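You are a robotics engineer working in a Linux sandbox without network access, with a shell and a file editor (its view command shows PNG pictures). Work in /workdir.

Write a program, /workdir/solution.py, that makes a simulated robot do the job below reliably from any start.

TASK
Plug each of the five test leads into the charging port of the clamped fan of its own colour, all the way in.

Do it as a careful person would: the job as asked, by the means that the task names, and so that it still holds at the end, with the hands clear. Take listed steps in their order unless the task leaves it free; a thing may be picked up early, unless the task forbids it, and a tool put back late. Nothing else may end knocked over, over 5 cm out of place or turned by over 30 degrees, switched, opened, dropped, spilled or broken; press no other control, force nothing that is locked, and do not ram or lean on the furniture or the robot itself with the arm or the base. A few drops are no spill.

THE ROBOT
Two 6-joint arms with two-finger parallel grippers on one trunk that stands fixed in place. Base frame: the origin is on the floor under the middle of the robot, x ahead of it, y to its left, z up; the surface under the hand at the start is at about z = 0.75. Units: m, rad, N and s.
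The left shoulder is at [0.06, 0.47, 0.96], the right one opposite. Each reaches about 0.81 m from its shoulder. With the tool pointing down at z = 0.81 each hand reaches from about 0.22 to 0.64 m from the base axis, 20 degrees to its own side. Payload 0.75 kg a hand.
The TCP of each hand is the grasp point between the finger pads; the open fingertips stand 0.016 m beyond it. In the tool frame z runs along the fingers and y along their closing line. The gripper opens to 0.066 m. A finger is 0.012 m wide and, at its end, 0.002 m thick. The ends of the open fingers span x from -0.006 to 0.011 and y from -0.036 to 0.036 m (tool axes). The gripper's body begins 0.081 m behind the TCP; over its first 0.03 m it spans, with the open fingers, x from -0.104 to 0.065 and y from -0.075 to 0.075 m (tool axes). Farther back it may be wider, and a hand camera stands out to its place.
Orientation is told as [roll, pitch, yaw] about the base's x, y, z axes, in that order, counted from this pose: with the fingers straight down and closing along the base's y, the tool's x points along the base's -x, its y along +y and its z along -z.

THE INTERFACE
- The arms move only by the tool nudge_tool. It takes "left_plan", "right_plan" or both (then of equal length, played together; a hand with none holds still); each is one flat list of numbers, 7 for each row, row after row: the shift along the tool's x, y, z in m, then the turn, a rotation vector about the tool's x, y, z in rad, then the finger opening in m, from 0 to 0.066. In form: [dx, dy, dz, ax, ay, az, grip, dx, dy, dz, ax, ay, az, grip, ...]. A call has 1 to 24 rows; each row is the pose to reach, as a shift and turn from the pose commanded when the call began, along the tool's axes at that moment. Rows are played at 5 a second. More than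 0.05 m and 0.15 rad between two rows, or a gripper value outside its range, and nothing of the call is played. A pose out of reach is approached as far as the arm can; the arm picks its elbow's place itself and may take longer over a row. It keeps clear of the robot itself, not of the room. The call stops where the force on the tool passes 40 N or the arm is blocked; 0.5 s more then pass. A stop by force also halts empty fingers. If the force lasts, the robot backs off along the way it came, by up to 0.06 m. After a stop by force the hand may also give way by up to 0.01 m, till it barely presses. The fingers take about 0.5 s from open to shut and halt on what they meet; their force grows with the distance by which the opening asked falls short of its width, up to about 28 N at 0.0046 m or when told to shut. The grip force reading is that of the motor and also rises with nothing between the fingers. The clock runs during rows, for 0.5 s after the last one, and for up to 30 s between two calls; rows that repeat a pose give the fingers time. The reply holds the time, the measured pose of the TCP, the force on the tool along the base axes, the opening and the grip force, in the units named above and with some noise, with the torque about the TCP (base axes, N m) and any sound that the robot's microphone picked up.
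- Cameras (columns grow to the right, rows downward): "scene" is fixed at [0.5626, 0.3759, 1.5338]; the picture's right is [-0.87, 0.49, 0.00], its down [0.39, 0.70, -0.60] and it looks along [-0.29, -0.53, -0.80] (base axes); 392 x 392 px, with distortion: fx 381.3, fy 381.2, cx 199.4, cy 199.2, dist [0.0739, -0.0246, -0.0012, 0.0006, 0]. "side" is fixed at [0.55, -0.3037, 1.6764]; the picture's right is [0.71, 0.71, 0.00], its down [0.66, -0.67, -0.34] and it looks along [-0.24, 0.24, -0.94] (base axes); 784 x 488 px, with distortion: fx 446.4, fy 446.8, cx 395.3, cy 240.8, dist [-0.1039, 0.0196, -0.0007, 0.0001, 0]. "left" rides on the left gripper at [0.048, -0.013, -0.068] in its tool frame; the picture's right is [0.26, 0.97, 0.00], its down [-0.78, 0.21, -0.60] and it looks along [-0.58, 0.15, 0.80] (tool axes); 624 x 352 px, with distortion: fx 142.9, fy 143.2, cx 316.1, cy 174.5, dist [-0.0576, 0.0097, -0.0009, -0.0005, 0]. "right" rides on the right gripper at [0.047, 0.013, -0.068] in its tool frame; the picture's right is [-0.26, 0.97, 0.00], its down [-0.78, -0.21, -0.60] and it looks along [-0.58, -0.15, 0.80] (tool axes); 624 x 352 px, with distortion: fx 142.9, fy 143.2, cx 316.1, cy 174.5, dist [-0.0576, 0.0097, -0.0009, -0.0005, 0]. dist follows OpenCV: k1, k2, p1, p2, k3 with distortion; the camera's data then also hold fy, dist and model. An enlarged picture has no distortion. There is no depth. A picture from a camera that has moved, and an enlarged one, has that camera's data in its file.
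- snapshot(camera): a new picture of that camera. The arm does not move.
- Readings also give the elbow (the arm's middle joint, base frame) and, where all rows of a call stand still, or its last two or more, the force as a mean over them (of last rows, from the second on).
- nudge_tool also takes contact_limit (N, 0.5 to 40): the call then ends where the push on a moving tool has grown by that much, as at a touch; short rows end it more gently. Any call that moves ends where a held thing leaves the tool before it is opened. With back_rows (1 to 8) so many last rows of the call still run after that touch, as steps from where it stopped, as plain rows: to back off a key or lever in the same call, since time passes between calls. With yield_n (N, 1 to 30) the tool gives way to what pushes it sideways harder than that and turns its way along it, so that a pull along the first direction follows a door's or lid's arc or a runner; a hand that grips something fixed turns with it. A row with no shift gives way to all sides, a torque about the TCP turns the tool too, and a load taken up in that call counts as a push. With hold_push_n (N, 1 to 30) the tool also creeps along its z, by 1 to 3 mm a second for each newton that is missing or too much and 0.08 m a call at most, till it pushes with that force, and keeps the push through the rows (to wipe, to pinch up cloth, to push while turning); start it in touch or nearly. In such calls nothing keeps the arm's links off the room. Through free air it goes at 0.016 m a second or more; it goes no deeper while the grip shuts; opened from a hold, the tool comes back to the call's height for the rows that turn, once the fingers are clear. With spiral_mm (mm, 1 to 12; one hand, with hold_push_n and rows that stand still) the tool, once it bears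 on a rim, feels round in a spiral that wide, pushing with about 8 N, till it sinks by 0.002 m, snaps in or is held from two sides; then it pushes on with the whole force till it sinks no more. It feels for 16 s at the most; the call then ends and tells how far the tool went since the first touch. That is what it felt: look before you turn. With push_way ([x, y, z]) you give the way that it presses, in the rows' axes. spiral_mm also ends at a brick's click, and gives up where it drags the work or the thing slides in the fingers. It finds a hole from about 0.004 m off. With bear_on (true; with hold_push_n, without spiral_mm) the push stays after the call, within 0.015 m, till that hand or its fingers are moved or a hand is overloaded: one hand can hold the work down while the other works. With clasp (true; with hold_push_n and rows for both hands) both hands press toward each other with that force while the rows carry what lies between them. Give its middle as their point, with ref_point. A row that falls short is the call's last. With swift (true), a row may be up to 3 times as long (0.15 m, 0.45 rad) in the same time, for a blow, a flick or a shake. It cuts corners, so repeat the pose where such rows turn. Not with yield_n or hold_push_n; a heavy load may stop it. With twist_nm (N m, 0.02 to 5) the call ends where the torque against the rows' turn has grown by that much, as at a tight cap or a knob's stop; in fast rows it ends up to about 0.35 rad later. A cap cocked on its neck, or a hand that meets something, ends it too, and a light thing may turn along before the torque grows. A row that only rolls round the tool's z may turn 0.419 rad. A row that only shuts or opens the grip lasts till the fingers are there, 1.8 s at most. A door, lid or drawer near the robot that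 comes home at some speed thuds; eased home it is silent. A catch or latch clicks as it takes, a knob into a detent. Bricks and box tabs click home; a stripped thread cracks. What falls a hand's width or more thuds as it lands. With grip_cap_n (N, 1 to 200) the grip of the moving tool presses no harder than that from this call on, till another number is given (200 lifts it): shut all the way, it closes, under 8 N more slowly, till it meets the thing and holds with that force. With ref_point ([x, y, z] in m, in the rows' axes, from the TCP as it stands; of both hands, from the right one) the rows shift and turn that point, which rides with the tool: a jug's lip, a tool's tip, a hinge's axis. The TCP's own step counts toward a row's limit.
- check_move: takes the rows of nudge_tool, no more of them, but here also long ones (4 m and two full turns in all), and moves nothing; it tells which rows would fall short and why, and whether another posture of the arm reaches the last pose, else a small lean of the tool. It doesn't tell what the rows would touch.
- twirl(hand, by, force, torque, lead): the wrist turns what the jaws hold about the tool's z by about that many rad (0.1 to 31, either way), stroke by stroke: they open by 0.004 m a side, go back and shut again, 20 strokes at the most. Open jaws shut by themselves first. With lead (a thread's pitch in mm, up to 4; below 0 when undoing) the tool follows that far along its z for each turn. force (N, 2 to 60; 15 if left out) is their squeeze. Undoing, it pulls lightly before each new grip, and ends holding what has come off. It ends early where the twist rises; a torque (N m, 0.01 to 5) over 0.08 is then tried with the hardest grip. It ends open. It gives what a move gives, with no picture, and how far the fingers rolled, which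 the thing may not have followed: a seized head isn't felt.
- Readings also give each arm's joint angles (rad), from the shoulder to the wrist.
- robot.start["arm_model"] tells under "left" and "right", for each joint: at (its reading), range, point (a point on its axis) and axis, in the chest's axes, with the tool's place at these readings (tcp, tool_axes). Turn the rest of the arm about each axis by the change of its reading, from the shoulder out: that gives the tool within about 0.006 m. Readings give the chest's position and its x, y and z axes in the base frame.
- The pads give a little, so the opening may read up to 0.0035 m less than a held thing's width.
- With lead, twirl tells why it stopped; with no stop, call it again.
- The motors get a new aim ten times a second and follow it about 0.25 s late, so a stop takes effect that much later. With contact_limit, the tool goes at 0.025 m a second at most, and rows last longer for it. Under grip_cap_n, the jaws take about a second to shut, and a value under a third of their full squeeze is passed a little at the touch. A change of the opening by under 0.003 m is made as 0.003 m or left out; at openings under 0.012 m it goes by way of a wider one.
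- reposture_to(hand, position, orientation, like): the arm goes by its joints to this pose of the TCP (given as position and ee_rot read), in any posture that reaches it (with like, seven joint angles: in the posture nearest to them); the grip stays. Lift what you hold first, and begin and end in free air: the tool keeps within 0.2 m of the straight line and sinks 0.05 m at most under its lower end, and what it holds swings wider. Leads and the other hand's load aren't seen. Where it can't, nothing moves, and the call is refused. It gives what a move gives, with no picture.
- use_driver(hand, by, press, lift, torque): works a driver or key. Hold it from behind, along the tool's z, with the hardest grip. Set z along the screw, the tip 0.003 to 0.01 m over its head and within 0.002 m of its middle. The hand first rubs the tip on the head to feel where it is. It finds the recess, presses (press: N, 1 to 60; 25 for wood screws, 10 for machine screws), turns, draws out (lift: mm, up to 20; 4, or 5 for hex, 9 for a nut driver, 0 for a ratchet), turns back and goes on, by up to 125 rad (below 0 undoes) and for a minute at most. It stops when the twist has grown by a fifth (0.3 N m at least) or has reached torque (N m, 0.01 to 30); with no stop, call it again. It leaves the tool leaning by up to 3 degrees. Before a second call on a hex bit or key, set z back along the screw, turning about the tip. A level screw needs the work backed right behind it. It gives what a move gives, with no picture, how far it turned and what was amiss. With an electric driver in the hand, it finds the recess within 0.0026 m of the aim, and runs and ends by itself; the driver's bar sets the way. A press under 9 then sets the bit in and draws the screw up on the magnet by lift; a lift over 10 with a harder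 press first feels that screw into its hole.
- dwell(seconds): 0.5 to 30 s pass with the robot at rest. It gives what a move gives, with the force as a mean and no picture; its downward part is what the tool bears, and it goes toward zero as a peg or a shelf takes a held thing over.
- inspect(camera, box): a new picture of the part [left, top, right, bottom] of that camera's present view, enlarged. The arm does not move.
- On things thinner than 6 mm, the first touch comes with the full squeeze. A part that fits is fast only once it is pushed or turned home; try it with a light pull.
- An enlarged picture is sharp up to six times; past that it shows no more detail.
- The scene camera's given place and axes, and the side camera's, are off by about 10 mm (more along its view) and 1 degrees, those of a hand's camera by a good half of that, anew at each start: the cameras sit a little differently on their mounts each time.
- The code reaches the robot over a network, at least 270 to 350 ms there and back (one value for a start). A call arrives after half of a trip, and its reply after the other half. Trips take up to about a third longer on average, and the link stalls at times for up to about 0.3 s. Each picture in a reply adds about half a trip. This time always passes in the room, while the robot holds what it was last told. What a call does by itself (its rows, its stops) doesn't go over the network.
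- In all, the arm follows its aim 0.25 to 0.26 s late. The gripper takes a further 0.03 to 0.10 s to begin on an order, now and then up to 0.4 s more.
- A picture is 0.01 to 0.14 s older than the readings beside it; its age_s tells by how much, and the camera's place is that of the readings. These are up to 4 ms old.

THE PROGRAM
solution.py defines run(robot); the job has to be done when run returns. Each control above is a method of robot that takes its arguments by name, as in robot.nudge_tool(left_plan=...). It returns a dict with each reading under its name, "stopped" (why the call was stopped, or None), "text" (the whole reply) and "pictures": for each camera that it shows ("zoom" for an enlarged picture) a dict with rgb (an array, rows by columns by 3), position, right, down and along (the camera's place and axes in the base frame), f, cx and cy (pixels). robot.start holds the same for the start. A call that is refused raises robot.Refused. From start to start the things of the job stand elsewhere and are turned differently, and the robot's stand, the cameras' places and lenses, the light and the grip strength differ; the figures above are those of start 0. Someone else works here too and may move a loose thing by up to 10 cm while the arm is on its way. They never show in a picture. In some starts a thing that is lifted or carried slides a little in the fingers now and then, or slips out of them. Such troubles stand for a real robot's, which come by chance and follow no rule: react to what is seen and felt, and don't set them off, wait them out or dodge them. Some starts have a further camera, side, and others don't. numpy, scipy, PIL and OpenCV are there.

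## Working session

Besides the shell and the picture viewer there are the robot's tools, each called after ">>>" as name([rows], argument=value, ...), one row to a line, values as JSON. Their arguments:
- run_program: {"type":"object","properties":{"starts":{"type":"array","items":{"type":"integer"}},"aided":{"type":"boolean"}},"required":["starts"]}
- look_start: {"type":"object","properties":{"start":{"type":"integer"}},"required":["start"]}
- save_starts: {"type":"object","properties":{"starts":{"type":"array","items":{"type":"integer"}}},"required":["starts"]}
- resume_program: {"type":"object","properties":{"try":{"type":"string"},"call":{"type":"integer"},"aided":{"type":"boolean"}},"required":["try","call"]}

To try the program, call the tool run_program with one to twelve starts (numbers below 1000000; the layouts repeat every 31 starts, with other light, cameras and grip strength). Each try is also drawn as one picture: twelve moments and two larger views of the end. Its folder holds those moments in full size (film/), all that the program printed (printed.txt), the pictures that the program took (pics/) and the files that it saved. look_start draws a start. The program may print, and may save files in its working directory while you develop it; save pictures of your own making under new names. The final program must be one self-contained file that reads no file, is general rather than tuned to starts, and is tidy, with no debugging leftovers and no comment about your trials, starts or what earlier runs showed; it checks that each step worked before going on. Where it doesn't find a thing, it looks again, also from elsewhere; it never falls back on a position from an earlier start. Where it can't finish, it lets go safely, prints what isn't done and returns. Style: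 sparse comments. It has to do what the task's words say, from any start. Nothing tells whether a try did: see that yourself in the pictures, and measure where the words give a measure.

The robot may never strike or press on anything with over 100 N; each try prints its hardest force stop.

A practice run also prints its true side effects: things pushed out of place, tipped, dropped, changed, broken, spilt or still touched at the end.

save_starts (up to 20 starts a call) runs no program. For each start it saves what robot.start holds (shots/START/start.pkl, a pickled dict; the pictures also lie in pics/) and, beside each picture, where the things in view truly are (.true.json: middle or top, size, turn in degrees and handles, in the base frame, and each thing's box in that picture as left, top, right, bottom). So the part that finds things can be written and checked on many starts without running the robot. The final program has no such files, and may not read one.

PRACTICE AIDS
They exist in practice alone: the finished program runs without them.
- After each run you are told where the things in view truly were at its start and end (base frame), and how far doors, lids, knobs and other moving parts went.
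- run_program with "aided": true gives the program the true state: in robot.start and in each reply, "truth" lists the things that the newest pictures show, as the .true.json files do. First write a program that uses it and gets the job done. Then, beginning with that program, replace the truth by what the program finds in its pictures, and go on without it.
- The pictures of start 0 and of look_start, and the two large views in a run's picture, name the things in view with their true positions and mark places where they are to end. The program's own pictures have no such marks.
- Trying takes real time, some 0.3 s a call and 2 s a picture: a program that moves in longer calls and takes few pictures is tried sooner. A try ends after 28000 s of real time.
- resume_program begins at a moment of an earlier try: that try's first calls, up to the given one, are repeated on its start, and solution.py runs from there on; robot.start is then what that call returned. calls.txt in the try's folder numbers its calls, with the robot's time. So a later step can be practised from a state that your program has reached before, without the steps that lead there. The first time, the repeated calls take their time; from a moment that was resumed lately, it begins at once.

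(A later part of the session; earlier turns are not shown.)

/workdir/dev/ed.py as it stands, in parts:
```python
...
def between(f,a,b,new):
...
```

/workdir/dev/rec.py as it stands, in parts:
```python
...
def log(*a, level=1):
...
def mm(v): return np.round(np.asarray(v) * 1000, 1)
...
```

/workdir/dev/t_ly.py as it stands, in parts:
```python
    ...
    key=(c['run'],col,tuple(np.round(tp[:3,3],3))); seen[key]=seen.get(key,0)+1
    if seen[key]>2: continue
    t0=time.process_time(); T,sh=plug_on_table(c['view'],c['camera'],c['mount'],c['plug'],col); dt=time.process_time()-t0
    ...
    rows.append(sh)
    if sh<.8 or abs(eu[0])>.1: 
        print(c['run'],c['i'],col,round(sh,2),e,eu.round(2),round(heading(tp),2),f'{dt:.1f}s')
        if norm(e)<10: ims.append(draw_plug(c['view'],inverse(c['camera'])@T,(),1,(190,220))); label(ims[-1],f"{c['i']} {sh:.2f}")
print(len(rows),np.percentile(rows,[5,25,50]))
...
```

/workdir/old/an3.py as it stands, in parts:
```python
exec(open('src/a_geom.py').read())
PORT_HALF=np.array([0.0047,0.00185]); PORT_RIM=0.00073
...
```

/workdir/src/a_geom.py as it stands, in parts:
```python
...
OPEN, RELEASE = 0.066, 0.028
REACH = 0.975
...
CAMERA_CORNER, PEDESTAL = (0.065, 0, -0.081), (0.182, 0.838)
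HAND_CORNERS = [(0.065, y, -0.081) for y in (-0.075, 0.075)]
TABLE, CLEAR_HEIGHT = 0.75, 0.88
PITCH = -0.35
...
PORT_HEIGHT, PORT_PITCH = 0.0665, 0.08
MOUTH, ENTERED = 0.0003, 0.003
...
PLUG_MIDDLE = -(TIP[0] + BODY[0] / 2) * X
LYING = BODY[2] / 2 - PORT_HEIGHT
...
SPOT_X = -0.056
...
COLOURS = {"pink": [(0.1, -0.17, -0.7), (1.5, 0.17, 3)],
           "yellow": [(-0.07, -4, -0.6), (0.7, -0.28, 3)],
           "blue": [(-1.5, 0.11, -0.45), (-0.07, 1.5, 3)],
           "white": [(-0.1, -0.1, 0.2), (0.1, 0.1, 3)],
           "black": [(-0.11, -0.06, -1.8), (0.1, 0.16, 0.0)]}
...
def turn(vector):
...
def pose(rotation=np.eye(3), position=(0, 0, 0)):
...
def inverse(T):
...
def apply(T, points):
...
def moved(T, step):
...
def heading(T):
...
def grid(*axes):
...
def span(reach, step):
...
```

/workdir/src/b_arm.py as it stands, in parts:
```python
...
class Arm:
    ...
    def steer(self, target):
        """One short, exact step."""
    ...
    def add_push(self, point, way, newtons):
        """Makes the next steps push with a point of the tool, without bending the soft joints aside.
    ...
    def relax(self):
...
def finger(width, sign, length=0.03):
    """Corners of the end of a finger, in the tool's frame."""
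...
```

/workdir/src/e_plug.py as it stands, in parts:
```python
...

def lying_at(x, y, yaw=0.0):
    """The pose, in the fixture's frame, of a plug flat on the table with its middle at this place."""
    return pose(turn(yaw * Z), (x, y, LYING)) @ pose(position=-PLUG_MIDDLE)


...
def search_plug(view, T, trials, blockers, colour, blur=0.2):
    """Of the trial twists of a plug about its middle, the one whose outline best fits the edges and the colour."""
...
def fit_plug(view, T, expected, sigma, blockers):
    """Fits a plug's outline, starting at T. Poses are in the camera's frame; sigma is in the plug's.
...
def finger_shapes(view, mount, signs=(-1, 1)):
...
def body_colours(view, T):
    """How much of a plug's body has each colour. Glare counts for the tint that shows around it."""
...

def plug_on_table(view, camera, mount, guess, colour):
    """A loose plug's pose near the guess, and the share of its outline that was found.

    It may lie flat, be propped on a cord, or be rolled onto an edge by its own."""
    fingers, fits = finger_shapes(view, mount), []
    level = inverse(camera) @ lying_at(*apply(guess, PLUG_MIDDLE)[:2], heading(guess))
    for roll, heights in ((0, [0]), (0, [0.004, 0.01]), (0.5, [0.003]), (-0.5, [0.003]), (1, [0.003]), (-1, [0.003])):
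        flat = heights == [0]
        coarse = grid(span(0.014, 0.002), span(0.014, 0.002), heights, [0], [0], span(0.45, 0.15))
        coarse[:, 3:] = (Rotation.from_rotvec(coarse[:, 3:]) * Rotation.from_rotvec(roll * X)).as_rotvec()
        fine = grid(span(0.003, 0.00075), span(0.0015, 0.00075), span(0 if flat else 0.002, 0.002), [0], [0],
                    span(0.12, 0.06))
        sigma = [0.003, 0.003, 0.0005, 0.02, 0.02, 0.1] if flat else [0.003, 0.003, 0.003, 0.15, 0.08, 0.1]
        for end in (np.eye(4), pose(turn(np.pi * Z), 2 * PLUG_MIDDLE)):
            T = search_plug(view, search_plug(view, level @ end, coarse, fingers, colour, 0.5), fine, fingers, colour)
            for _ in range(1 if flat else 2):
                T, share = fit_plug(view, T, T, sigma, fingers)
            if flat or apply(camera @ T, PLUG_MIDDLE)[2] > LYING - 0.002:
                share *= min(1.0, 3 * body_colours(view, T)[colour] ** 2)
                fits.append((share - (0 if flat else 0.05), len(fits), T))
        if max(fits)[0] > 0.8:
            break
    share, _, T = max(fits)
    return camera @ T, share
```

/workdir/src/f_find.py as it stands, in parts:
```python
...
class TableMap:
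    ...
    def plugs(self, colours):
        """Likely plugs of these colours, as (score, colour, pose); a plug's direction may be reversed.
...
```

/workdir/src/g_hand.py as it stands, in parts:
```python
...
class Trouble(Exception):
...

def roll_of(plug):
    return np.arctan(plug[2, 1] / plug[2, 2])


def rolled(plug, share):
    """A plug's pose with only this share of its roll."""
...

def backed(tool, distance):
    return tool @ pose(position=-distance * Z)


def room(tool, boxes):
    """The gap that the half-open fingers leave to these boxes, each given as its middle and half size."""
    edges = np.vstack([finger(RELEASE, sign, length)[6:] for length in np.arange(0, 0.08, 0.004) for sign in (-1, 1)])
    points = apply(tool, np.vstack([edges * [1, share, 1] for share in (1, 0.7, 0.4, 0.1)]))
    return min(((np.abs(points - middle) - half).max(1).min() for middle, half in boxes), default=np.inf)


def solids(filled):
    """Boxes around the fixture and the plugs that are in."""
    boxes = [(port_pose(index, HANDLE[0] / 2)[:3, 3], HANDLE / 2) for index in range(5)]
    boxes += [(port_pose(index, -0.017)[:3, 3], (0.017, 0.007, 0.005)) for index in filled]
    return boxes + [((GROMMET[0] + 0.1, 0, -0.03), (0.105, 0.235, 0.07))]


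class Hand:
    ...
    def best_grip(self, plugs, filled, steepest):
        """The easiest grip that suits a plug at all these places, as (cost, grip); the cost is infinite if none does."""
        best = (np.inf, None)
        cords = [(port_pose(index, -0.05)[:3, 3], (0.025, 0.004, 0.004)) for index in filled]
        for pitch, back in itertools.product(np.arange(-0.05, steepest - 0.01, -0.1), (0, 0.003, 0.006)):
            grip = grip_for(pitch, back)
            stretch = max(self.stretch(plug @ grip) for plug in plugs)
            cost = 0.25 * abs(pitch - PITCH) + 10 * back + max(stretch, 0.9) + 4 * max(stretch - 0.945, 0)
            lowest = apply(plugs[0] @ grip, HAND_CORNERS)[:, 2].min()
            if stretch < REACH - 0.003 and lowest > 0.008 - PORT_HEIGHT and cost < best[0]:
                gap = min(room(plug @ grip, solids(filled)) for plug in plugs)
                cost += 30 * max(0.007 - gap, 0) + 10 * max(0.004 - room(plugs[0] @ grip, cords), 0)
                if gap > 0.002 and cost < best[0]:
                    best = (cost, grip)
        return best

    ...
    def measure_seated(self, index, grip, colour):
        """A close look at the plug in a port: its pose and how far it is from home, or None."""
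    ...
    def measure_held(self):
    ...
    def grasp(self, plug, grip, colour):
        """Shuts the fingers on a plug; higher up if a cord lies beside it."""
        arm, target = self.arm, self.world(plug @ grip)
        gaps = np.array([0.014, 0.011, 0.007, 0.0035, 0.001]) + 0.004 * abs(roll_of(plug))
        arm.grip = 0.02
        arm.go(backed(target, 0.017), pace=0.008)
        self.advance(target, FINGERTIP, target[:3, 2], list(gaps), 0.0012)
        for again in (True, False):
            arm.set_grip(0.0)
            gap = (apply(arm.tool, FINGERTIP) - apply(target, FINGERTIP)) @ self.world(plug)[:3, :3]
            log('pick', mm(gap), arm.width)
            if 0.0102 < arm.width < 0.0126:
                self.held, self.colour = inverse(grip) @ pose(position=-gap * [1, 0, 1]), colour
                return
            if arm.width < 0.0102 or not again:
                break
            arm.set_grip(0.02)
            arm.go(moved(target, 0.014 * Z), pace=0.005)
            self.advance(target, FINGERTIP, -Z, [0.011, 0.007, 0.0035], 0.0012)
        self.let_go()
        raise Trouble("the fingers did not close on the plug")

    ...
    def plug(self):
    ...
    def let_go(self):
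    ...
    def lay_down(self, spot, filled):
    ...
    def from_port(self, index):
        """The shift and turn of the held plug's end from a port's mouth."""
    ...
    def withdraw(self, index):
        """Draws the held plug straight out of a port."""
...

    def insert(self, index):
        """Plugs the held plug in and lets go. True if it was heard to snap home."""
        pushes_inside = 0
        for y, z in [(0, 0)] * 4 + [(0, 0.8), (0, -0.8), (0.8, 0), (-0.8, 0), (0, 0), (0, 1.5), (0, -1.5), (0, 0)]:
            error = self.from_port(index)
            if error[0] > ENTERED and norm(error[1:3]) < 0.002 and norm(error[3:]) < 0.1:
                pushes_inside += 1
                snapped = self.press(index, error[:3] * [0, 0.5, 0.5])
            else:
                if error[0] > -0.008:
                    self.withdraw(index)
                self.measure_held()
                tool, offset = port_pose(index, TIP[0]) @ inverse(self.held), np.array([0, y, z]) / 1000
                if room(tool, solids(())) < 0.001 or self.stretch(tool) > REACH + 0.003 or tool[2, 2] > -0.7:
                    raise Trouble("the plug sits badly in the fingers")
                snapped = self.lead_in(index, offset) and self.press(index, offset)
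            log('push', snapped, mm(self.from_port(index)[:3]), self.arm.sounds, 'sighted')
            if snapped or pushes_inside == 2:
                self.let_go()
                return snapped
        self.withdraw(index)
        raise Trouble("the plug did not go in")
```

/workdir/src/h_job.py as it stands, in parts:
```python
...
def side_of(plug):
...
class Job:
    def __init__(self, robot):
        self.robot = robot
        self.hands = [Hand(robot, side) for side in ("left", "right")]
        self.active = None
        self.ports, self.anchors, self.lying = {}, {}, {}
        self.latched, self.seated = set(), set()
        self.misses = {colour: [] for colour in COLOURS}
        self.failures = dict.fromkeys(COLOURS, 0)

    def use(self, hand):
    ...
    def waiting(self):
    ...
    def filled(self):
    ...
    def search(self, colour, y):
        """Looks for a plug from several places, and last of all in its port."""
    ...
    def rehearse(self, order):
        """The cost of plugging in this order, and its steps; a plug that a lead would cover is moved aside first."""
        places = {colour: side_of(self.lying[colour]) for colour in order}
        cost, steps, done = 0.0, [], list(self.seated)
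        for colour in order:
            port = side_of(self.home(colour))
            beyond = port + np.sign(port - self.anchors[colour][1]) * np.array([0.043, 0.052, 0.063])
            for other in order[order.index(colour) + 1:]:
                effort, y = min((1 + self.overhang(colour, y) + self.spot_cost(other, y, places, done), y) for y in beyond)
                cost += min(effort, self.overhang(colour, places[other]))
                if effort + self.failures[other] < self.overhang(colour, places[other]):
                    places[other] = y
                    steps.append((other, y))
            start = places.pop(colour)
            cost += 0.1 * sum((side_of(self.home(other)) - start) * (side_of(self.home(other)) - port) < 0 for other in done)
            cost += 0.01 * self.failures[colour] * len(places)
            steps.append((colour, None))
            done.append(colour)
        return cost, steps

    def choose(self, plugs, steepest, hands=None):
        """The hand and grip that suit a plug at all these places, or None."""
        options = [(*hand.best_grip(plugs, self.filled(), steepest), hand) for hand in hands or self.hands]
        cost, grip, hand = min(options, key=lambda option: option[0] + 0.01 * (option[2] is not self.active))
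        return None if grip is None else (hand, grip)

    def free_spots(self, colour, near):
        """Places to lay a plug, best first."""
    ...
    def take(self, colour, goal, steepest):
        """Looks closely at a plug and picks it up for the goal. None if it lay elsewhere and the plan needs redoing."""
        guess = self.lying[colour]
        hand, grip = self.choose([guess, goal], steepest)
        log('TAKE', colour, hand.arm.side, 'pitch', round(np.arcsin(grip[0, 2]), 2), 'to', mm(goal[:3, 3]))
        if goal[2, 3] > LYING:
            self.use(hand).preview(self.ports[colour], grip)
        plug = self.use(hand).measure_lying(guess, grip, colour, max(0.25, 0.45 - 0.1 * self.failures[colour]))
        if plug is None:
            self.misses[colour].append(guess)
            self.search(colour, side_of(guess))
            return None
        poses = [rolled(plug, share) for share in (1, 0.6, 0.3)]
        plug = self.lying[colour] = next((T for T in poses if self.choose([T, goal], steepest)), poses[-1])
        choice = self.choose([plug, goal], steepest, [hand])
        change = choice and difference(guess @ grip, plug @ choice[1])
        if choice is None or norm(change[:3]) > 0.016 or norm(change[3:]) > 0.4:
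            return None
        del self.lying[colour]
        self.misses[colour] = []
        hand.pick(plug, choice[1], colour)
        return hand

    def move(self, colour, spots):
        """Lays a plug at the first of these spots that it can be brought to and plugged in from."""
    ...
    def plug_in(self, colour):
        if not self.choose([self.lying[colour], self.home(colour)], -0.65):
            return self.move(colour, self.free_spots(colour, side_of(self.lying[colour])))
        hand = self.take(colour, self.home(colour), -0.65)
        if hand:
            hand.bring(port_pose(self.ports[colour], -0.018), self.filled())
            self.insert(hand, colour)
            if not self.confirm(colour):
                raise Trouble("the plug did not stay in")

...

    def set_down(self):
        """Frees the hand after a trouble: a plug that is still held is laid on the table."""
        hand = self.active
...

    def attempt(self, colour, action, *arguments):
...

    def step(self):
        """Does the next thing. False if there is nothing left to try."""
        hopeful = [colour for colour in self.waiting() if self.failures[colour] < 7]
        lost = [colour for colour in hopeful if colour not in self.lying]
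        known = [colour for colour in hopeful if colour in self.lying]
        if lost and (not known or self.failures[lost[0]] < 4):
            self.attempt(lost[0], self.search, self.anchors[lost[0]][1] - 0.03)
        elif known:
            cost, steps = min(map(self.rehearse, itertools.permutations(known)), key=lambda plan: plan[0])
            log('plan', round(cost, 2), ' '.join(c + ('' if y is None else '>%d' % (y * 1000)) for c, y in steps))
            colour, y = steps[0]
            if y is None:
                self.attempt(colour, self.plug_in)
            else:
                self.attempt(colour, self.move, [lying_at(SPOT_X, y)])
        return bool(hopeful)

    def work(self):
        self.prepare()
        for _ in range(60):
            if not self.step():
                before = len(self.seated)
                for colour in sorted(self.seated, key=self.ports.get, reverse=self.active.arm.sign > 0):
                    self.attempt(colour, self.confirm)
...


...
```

View /workdir/v/a.png

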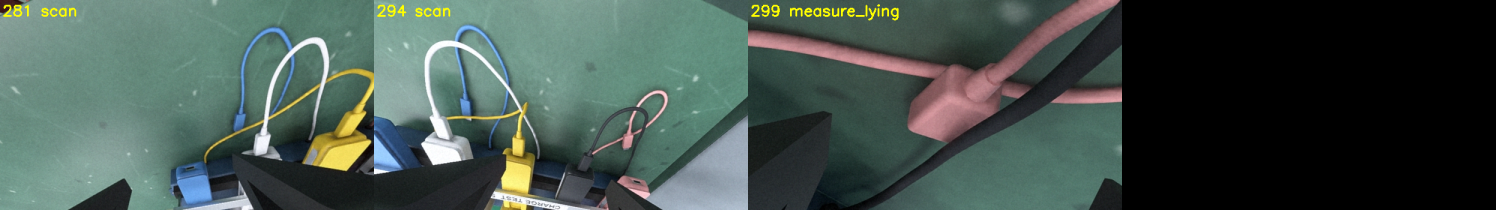

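```bash
cd /workdir; cp -r src old/src_034; python3 - <<'E'
from dev.ed import *
sub('a_geom.py','''HAND_CORNERS = [(0.065, y, -0.081) for y in (-0.075, 0.075)]
''','''PALM = [(x, y, -0.081) for x in np.linspace(-0.104, 0.065, 12) for y in np.linspace(-0.075, 0.075, 11)]
''')
between('e_plug.py','def plug_on_table(',None,'''def plug_on_table(view, camera, mount, guess, colour):
    """A loose plug's pose near the guess, and the share of its outline that was found.

    It may lie flat, be propped on a cord, or be held tilted by its own."""
    fingers, fits = finger_shapes(view, mount), []
    x, y, _ = apply(guess, PLUG_MIDDLE)
    rests = [(0, 0, [0]), (0, 0, [0.004, 0.01])]
    for roll, pitch in itertools.product((0, 0.5, -0.5, 1, -1), (0, 0.35, 0.7)):
        if roll or pitch:
            rests.append((roll, pitch, 0.002 * abs(roll) + 0.014 * pitch + np.array([0, 0.005])))
    for roll, pitch, heights in rests:
        flat = len(heights) == 1
        tilt = Rotation.from_euler("xyz", [roll, pitch, 0]).as_matrix()
        coarse = grid(span(0.014, 0.002), span(0.014, 0.002), heights, [0], [0], span(0.45, 0.15))
        coarse = np.hstack([coarse[:, :3] @ tilt, coarse[:, 3:] @ tilt])
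        fine = grid(span(0.003, 0.00075), span(0.0015, 0.00075), span(0 if flat else 0.002, 0.002), [0], [0],
                    span(0.12, 0.06))
        sigma = [0.003, 0.003, 0.0005, 0.02, 0.02, 0.1] if flat else [0.003, 0.003, 0.003, 0.15, 0.12, 0.1]
        for end in (0, np.pi):
            T = inverse(camera) @ plug_at(turn((heading(guess) + end) * Z) @ tilt, (x, y, LYING))
            T = search_plug(view, search_plug(view, T, coarse, fingers, colour, 0.5), fine, fingers, colour)
            for _ in range(1 if flat else 2):
                T, share = fit_plug(view, T, T, sigma, fingers)
            if flat or apply(camera @ T, PLUG_MIDDLE)[2] > LYING - 0.002:
                share *= min(1.0, 3 * body_colours(view, T)[colour] ** 2)
                fits.append((share - (0 if flat else 0.05), len(fits), T))
        if max(fits)[0] > 0.8:
            break
    share, _, T = max(fits)
    return camera @ T, share
''')
sub('e_plug.py','''def lying_at(x, y, yaw=0.0):
    """The pose, in the fixture's frame, of a plug flat on the table with its middle at this place."""
    return pose(turn(yaw * Z), (x, y, LYING)) @ pose(position=-PLUG_MIDDLE)
''','''def plug_at(rotation, middle):
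    return pose(rotation, middle) @ pose(position=-PLUG_MIDDLE)


def lying_at(x, y, yaw=0.0):
    """The pose, in the fixture's frame, of a plug flat on the table with its middle at this place."""
    return plug_at(turn(yaw * Z), (x, y, LYING))


def levelled(plug, share):
    """A plug's pose with only this share of its tilt."""
    roll, pitch, yaw = Rotation.from_matrix(plug[:3, :3]).as_euler("xyz")
    rotation = Rotation.from_euler("xyz", [np.clip(share * roll, -0.7, 0.7), share * pitch, yaw])
    return plug_at(rotation.as_matrix(), apply(plug, PLUG_MIDDLE))
''')
between('g_hand.py','def roll_of(','def backed(','')
sub('g_hand.py','0.004 * abs(roll_of(plug))','0.004 * abs(plug[2, 1])')
sub('g_hand.py','''            lowest = apply(plugs[0] @ grip, HAND_CORNERS)[:, 2].min()
            if stretch < REACH - 0.003 and lowest > 0.008 - PORT_HEIGHT and cost < best[0]:
''','''            if stretch < REACH - 0.003 and cost < best[0] and palm_clear(plugs[0] @ grip, filled):
''')
between('g_hand.py','def room(','def solids(','''def gap_to(points, boxes):
    """The gap between these points and boxes, each given as its middle and half size."""
    return min(((np.abs(points - middle) - half).max(1).min() for middle, half in boxes), default=np.inf)


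def room(tool, boxes):
    """The gap that the half-open fingers leave to these boxes."""
    edges = np.vstack([finger(RELEASE, sign, length)[6:] for length in np.arange(0, 0.08, 0.004) for sign in (-1, 1)])
    return gap_to(apply(tool, np.vstack([edges * [1, share, 1] for share in (1, 0.7, 0.4, 0.1)])), boxes)


def palm_clear(tool, filled):
    points = apply(tool, PALM)
    return points[:, 2].min() > 0.008 - PORT_HEIGHT and gap_to(points, solids(filled)) > 0.002


''')
sub('g_hand.py','''    def insert(self, index):
        """Plugs''','''    def pull_out(self, index):
        """Pulls harder step by step until the held plug is out of its port."""
        arm, port = self.arm, self.survey.port(index)
        for _ in range(12):
            arm.add_push(self.held[:3, 3], -port[:3, 0], 2.5)
            if not arm.steer(moved(arm.tool, -0.0006 * port[:3, 0])) or self.from_port(index)[0] < ENTERED:
                break
            log('   pull', mm(self.from_port(index)[:3]), arm.sounds)
        arm.relax()
        if self.from_port(index)[0] > ENTERED:
            self.let_go()
            raise Trouble("the plug did not come out")
        self.withdraw(index)
        self.measure_held()

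    def insert(self, index):
        """Plugs''')
sub('h_job.py','[rolled(plug, share)','[levelled(plug, share)')
sub('h_job.py','''        self.ports, self.anchors, self.lying = {}, {}, {}
''','''        self.ports, self.anchors, self.lying, self.taken_from = {}, {}, {}, {}
''')
sub('h_job.py','''        self.failures = dict.fromkeys(COLOURS, 0)
''','''        self.failures, self.helps = dict.fromkeys(COLOURS, 0), dict.fromkeys(COLOURS, 0)
''')
sub('h_job.py','''            cost += 0.01 * self.failures[colour] * len(places)
''','''            swept = sorted((start, port, self.anchors[colour][1]))
            cost += sum(swept[0] < place < swept[2] for place in places.values())
''')
sub('h_job.py','''        if not self.choose([self.lying[colour], self.home(colour)], -0.65):
            return self.move(colour, self.free_spots(colour, side_of(self.lying[colour])))
        hand = self.take(colour, self.home(colour), -0.65)
        if hand:
''','''        y = side_of(self.lying[colour])
        if not self.choose([self.lying[colour], self.home(colour)], -0.65):
            return self.move(colour, self.free_spots(colour, y))
        hand = self.take(colour, self.home(colour), -0.65)
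        if hand:
            self.taken_from.pop(colour, None)
            self.taken_from[colour] = y
''')
sub('h_job.py','''    def set_down(self):''','''    def unplug(self, colour):
        """Takes a lead out again and lays it back where it came from."""
        index, home = self.ports[colour], self.home(colour)
        self.seated.discard(colour)
        self.latched.discard(colour)
        log('TROUBLE unplug', colour)
        for spot in self.free_spots(colour, self.taken_from[colour]):
            if choice := self.choose([home, spot], -0.65):
                hand, grip = choice
                if found := self.use(hand).measure_seated(index, grip, colour):
                    hand.grasp(found[0], grip, colour)
                    hand.pull_out(index)
                    hand.lay_down(spot, self.filled())
                return self.search(colour, side_of(spot))

    def set_down(self):''')
sub('h_job.py','''    def choose(self, plugs, steepest, hands=None):''','''    def in_the_way(self, colour):
        """The last plugged lead that runs right over this plug, or crosses its lead if it keeps failing; or None."""
        def stretch(colour):
            return sorted((self.anchors[colour][1], side_of(self.home(colour))))

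        for other in reversed(self.taken_from):
            over = colour in self.lying and abs(side_of(self.lying[colour]) - side_of(self.home(other))) < 0.026
            crosses = stretch(other)[0] < stretch(colour)[1] and stretch(colour)[0] < stretch(other)[1]
            stuck = self.failures[colour] > 2 + 2 * self.helps[colour]
            if other in self.seated and self.helps[colour] < 3 and (over or crosses and stuck):
                return other
        return None

    def choose(self, plugs, steepest, hands=None):''')
between('h_job.py','    def step(self):','    def work(self):','''    def step(self):
        """Does the next thing. False if there is nothing left to try."""
        hopeful = [colour for colour in self.waiting() if self.failures[colour] < 9]
        lost = [colour for colour in hopeful if colour not in self.lying]
        known = [colour for colour in hopeful if colour in self.lying]
        hindered = [colour for colour in hopeful if self.in_the_way(colour)]
        if hindered:
            self.attempt(self.in_the_way(hindered[0]), self.unplug)
            self.helps[hindered[0]] += 1
            self.lying.pop(hindered[0], None)
        elif lost and (not known or self.failures[lost[0]] < 5):
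            self.attempt(lost[0], self.search, self.anchors[lost[0]][1] - 0.03)
        elif known:
            cost, steps = min(map(self.rehearse, itertools.permutations(known)), key=lambda plan: plan[0])
            log('plan', round(cost, 2), ' '.join(c + ('' if y is None else '>%d' % (y * 1000)) for c, y in steps))
            colour, y = steps[0]
            if y is None:
                self.attempt(colour, self.plug_in)
            else:
                self.attempt(colour, self.move, [lying_at(SPOT_X, y)])
        return bool(hopeful)

''')
sub('h_job.py','for _ in range(60):','for _ in range(90):')
E
sed -i "s/if sh<.8 or abs(eu\[0\])>.1: /if sh<.75 or max(abs(eu[:2]))>.1: /; s/round(heading(tp),2),/round(heading(tp),2),90-tru(c['truth'],col+' plug')['tilt'],/; s/seen\[key\]>2/seen[key]>1/; s/norm(e)<10/norm(e)<15/" dev/t_ly.py; python3 -m dev.t_ly 034
```

```text
034_start33 275 yellow 0.65 [10.  -7.2 -4.3] [ 0.25  0.43 -0.97] -0.3 9 7.3s
034_start33 280 yellow 0.48 [-0.4  0.6  0.2] [ 0.56  0.28 -0.37] -0.4 15 7.8s
034_start33 282 yellow 0.56 [-3.9 -0.6  0.8] [ 0.34  0.72 -0.6 ] -0.47 23 7.7s
034_start33 320 pink 0.85 [ 0.7 -0.1  0.7] [-0.16  0.27  0.07] 0.1 15 1.5s
034_start35 277 blue 0.0 [-23.9 -57.5   0.2] [ 0.   -0.    2.42] -0.12 0 8.1s
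034_start35 299 pink 0.65 [ 2.2  3.5 -2.6] [-0.15  0.13  0.46] 0.51 10 8.0s
034_start35 419 pink 0.61 [0.7 1.2 0.1] [0.01 0.23 0.55] 0.54 8 8.1s
034_start35 572 black 0.78 [ 2.   2.  -2.1] [0.75 0.41 0.02] -0.33 25 8.4s
034_start35 574 black 0.89 [ 2.3  2.2 -2.2] [0.81 0.43 0.04] -0.38 26 2.8s
034_start35 591 black 0.53 [-12.6   1.6   9.9] [-0.69  0.28  0.09] 0.35 0 5.5s
034_start35 593 black 0.26 [4.4 5.1 5.4] [1.07 0.18 0.19] 0.07 8 5.3s
034_start35 610 black 0.72 [ 0.6  1.  -0.1] [ 0.83 -0.01  0.22] 0.23 0 6.3s
034_start35 616 black 0.78 [ 3.4  1.2 -1. ] [ 0.88 -0.03  0.12] 0.14 0 6.2s
034_start35 679 yellow 0.48 [ 6.8 13.4 -2.9] [-1.09  0.48  0.7 ] -1.62 14 6.7s
034_start35 683 yellow 0.66 [ 3.8  4.6 -2.4] [ 0.2   0.26 -1.37] -1.66 17 5.5s
034_start37 323 yellow 0.92 [0.3 0.4 0.4] [-0.37 -0.03 -0.01] -0.02 -2 0.7s
034_start40 318 yellow 0.91 [1.2 0.1 0. ] [-0.36  0.64 -0.41] -0.17 36 4.7s
034_start40 421 yellow 0.05 [41.5 24.2 -1.6] [1.01 0.18 2.56] -0.19 36 7.6s
034_start40 501 yellow 0.9 [ 1.   0.1 -0.1] [-0.16  0.53 -0.26] -0.19 29 1.5s
034_start40 503 yellow 0.76 [ 0.5 -0.2  0.4] [-0.28  0.7  -0.2 ] -0.02 39 8.3s
034_start40 510 yellow 0.85 [2.2 2.4 0.3] [-0.15  0.69 -0.14] -0.05 39 5.2s
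034_start40 766 yellow 0.05 [14.  44.8 -7.7] [ 0.   -0.01 -0.49] -0.05 38 7.7s
034_start40 793 yellow 0.92 [ 0.5 -0.2 -0.8] [-0.    0.25 -0.02] -0.02 14 1.3s
034_start41 314 yellow 0.87 [ 1.4  0.2 -1.5] [ 0.19 -0.01 -0.22] -0.23 0 0.8s
034_start41 385 white 0.09 [-19.7  50.7 -11.7] [ 0.   -0.    3.02] -0.35 52 7.1s
034_start41 469 white 0.08 [-19.   49.7 -11.7] [0.   0.   3.04] -0.35 53 6.7s
034_start64 318 pink 0.47 [ 2.7 -4.6 -4.5] [-0.17  0.4  -1.46] -0.38 35 6.9s
034_start64 320 pink 0.89 [ 0.7  0.1 -0.2] [-0.56  0.65 -0.67] -0.33 37 6.7s
034_start64 337 pink 0.43 [-2.4  3.   2. ] [-1.19  0.61 -1.73] -0.33 32 6.6s
034_start64 339 pink 0.93 [ 1.2  0.  -0.5] [-0.56  0.71 -0.63] -0.24 40 3.8s
034_start64 376 pink 0.4 [ 4.8 -1.5 -4. ] [-0.18  0.39 -0.41] -0.23 24 6.2s
034_start64 385 pink 0.95 [ 0.7 -0.1 -0.6] [-0.    0.24 -0.11] -0.1 14 1.2s
78 [0.091 0.767 0.894]
```

View /workdir/v/a.png

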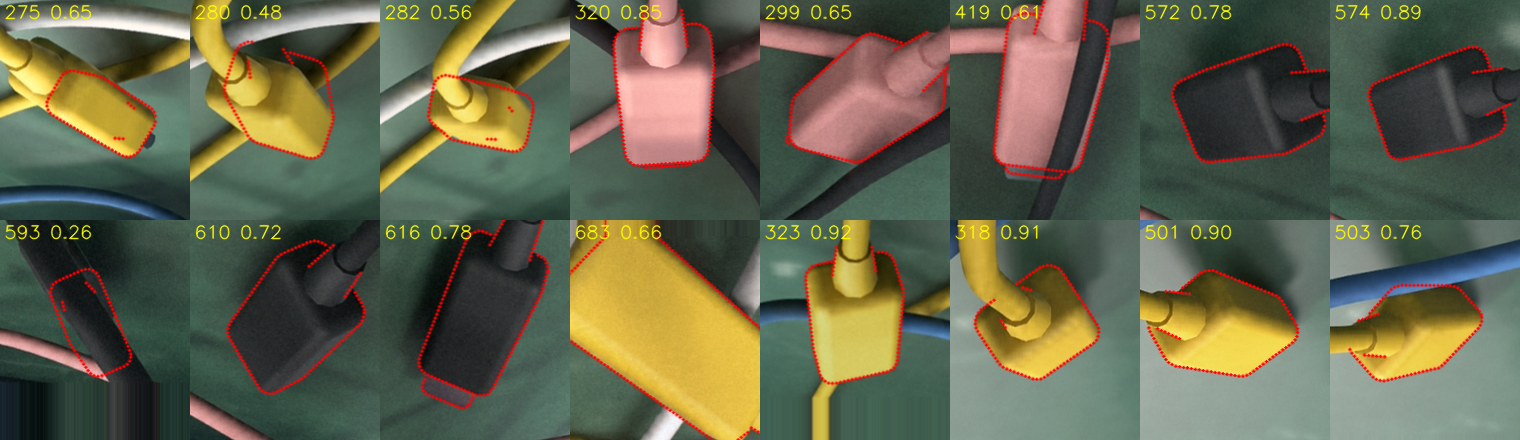

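```bash
cd /workdir; cat build.sh; wc -l src/*.py; cat dev/drop.py; cat dev/main.py; ls runs | tail -5
```

```text
#!/bin/bash
# usage: build.sh [dev/exp.py]  -> solution.py
cd /workdir
if [ -z "$1" ]; then cat src/*.py > solution.py; else cat src/*.py dev/rec.py "$@" > solution.py; fi
python3 -m py_compile solution.py
  199 src/a_geom.py
  218 src/b_arm.py
   42 src/c_port.py
   75 src/d_survey.py
  185 src/e_plug.py
  151 src/f_find.py
  370 src/g_hand.py
  313 src/h_job.py
 1553 total
_carry = Hand.carry
PLANS = [
 [('blue', 'port', 0), ('pink', 'over', .5)],
 [('white', 'port', 0), ('yellow', 'over', .45)],
 [('black', 'port', 0), ('yellow', 'over', .8)],
 [('pink', 'port', 0), ('yellow', 'port', 0)],
 [('pink', 'over', .8), ('yellow', 'over', .25)],
 [('pink', 'over', .25), ('yellow', 'over', .62)],
]
TODO = []
def _dropping(self, *plugs):
    for k, (colour, phase, f) in enumerate(TODO):
        if colour != self.colour or abs(plugs[-1][2, 3]) > .001 or sys._getframe(1).f_code.co_name != 'bring': continue
        if phase == 'over' and len(plugs) == 4:
            mid = pose(position=plugs[1][:3, 3] * (1 - f) + f * plugs[2][:3, 3]); _carry(self, *plugs[:2], mid)
        elif phase == 'port': _carry(self, *plugs)
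        else: continue
        del TODO[k]; log('TROUBLE injected drop', colour, phase, f)
        self.arm.set_grip(0.02); self.arm.set_grip(0.0)
        raise Trouble('the hand was stopped while carrying')
    _carry(self, *plugs)
def main(R):
    k = PICK[round(R.start['left_position'][0], 4)] if 0 else int(abs(R.start['left_position'][0] * 1e4 + R.start['right_position'][1] * 1e4)) % 6
    TODO[:] = PLANS[k]; Hand.carry = _dropping; print('plan', k)
    final_run(R)
def main(R):
    final_run(R)
034_start35
034_start37
034_start40
034_start41
034_start64
```

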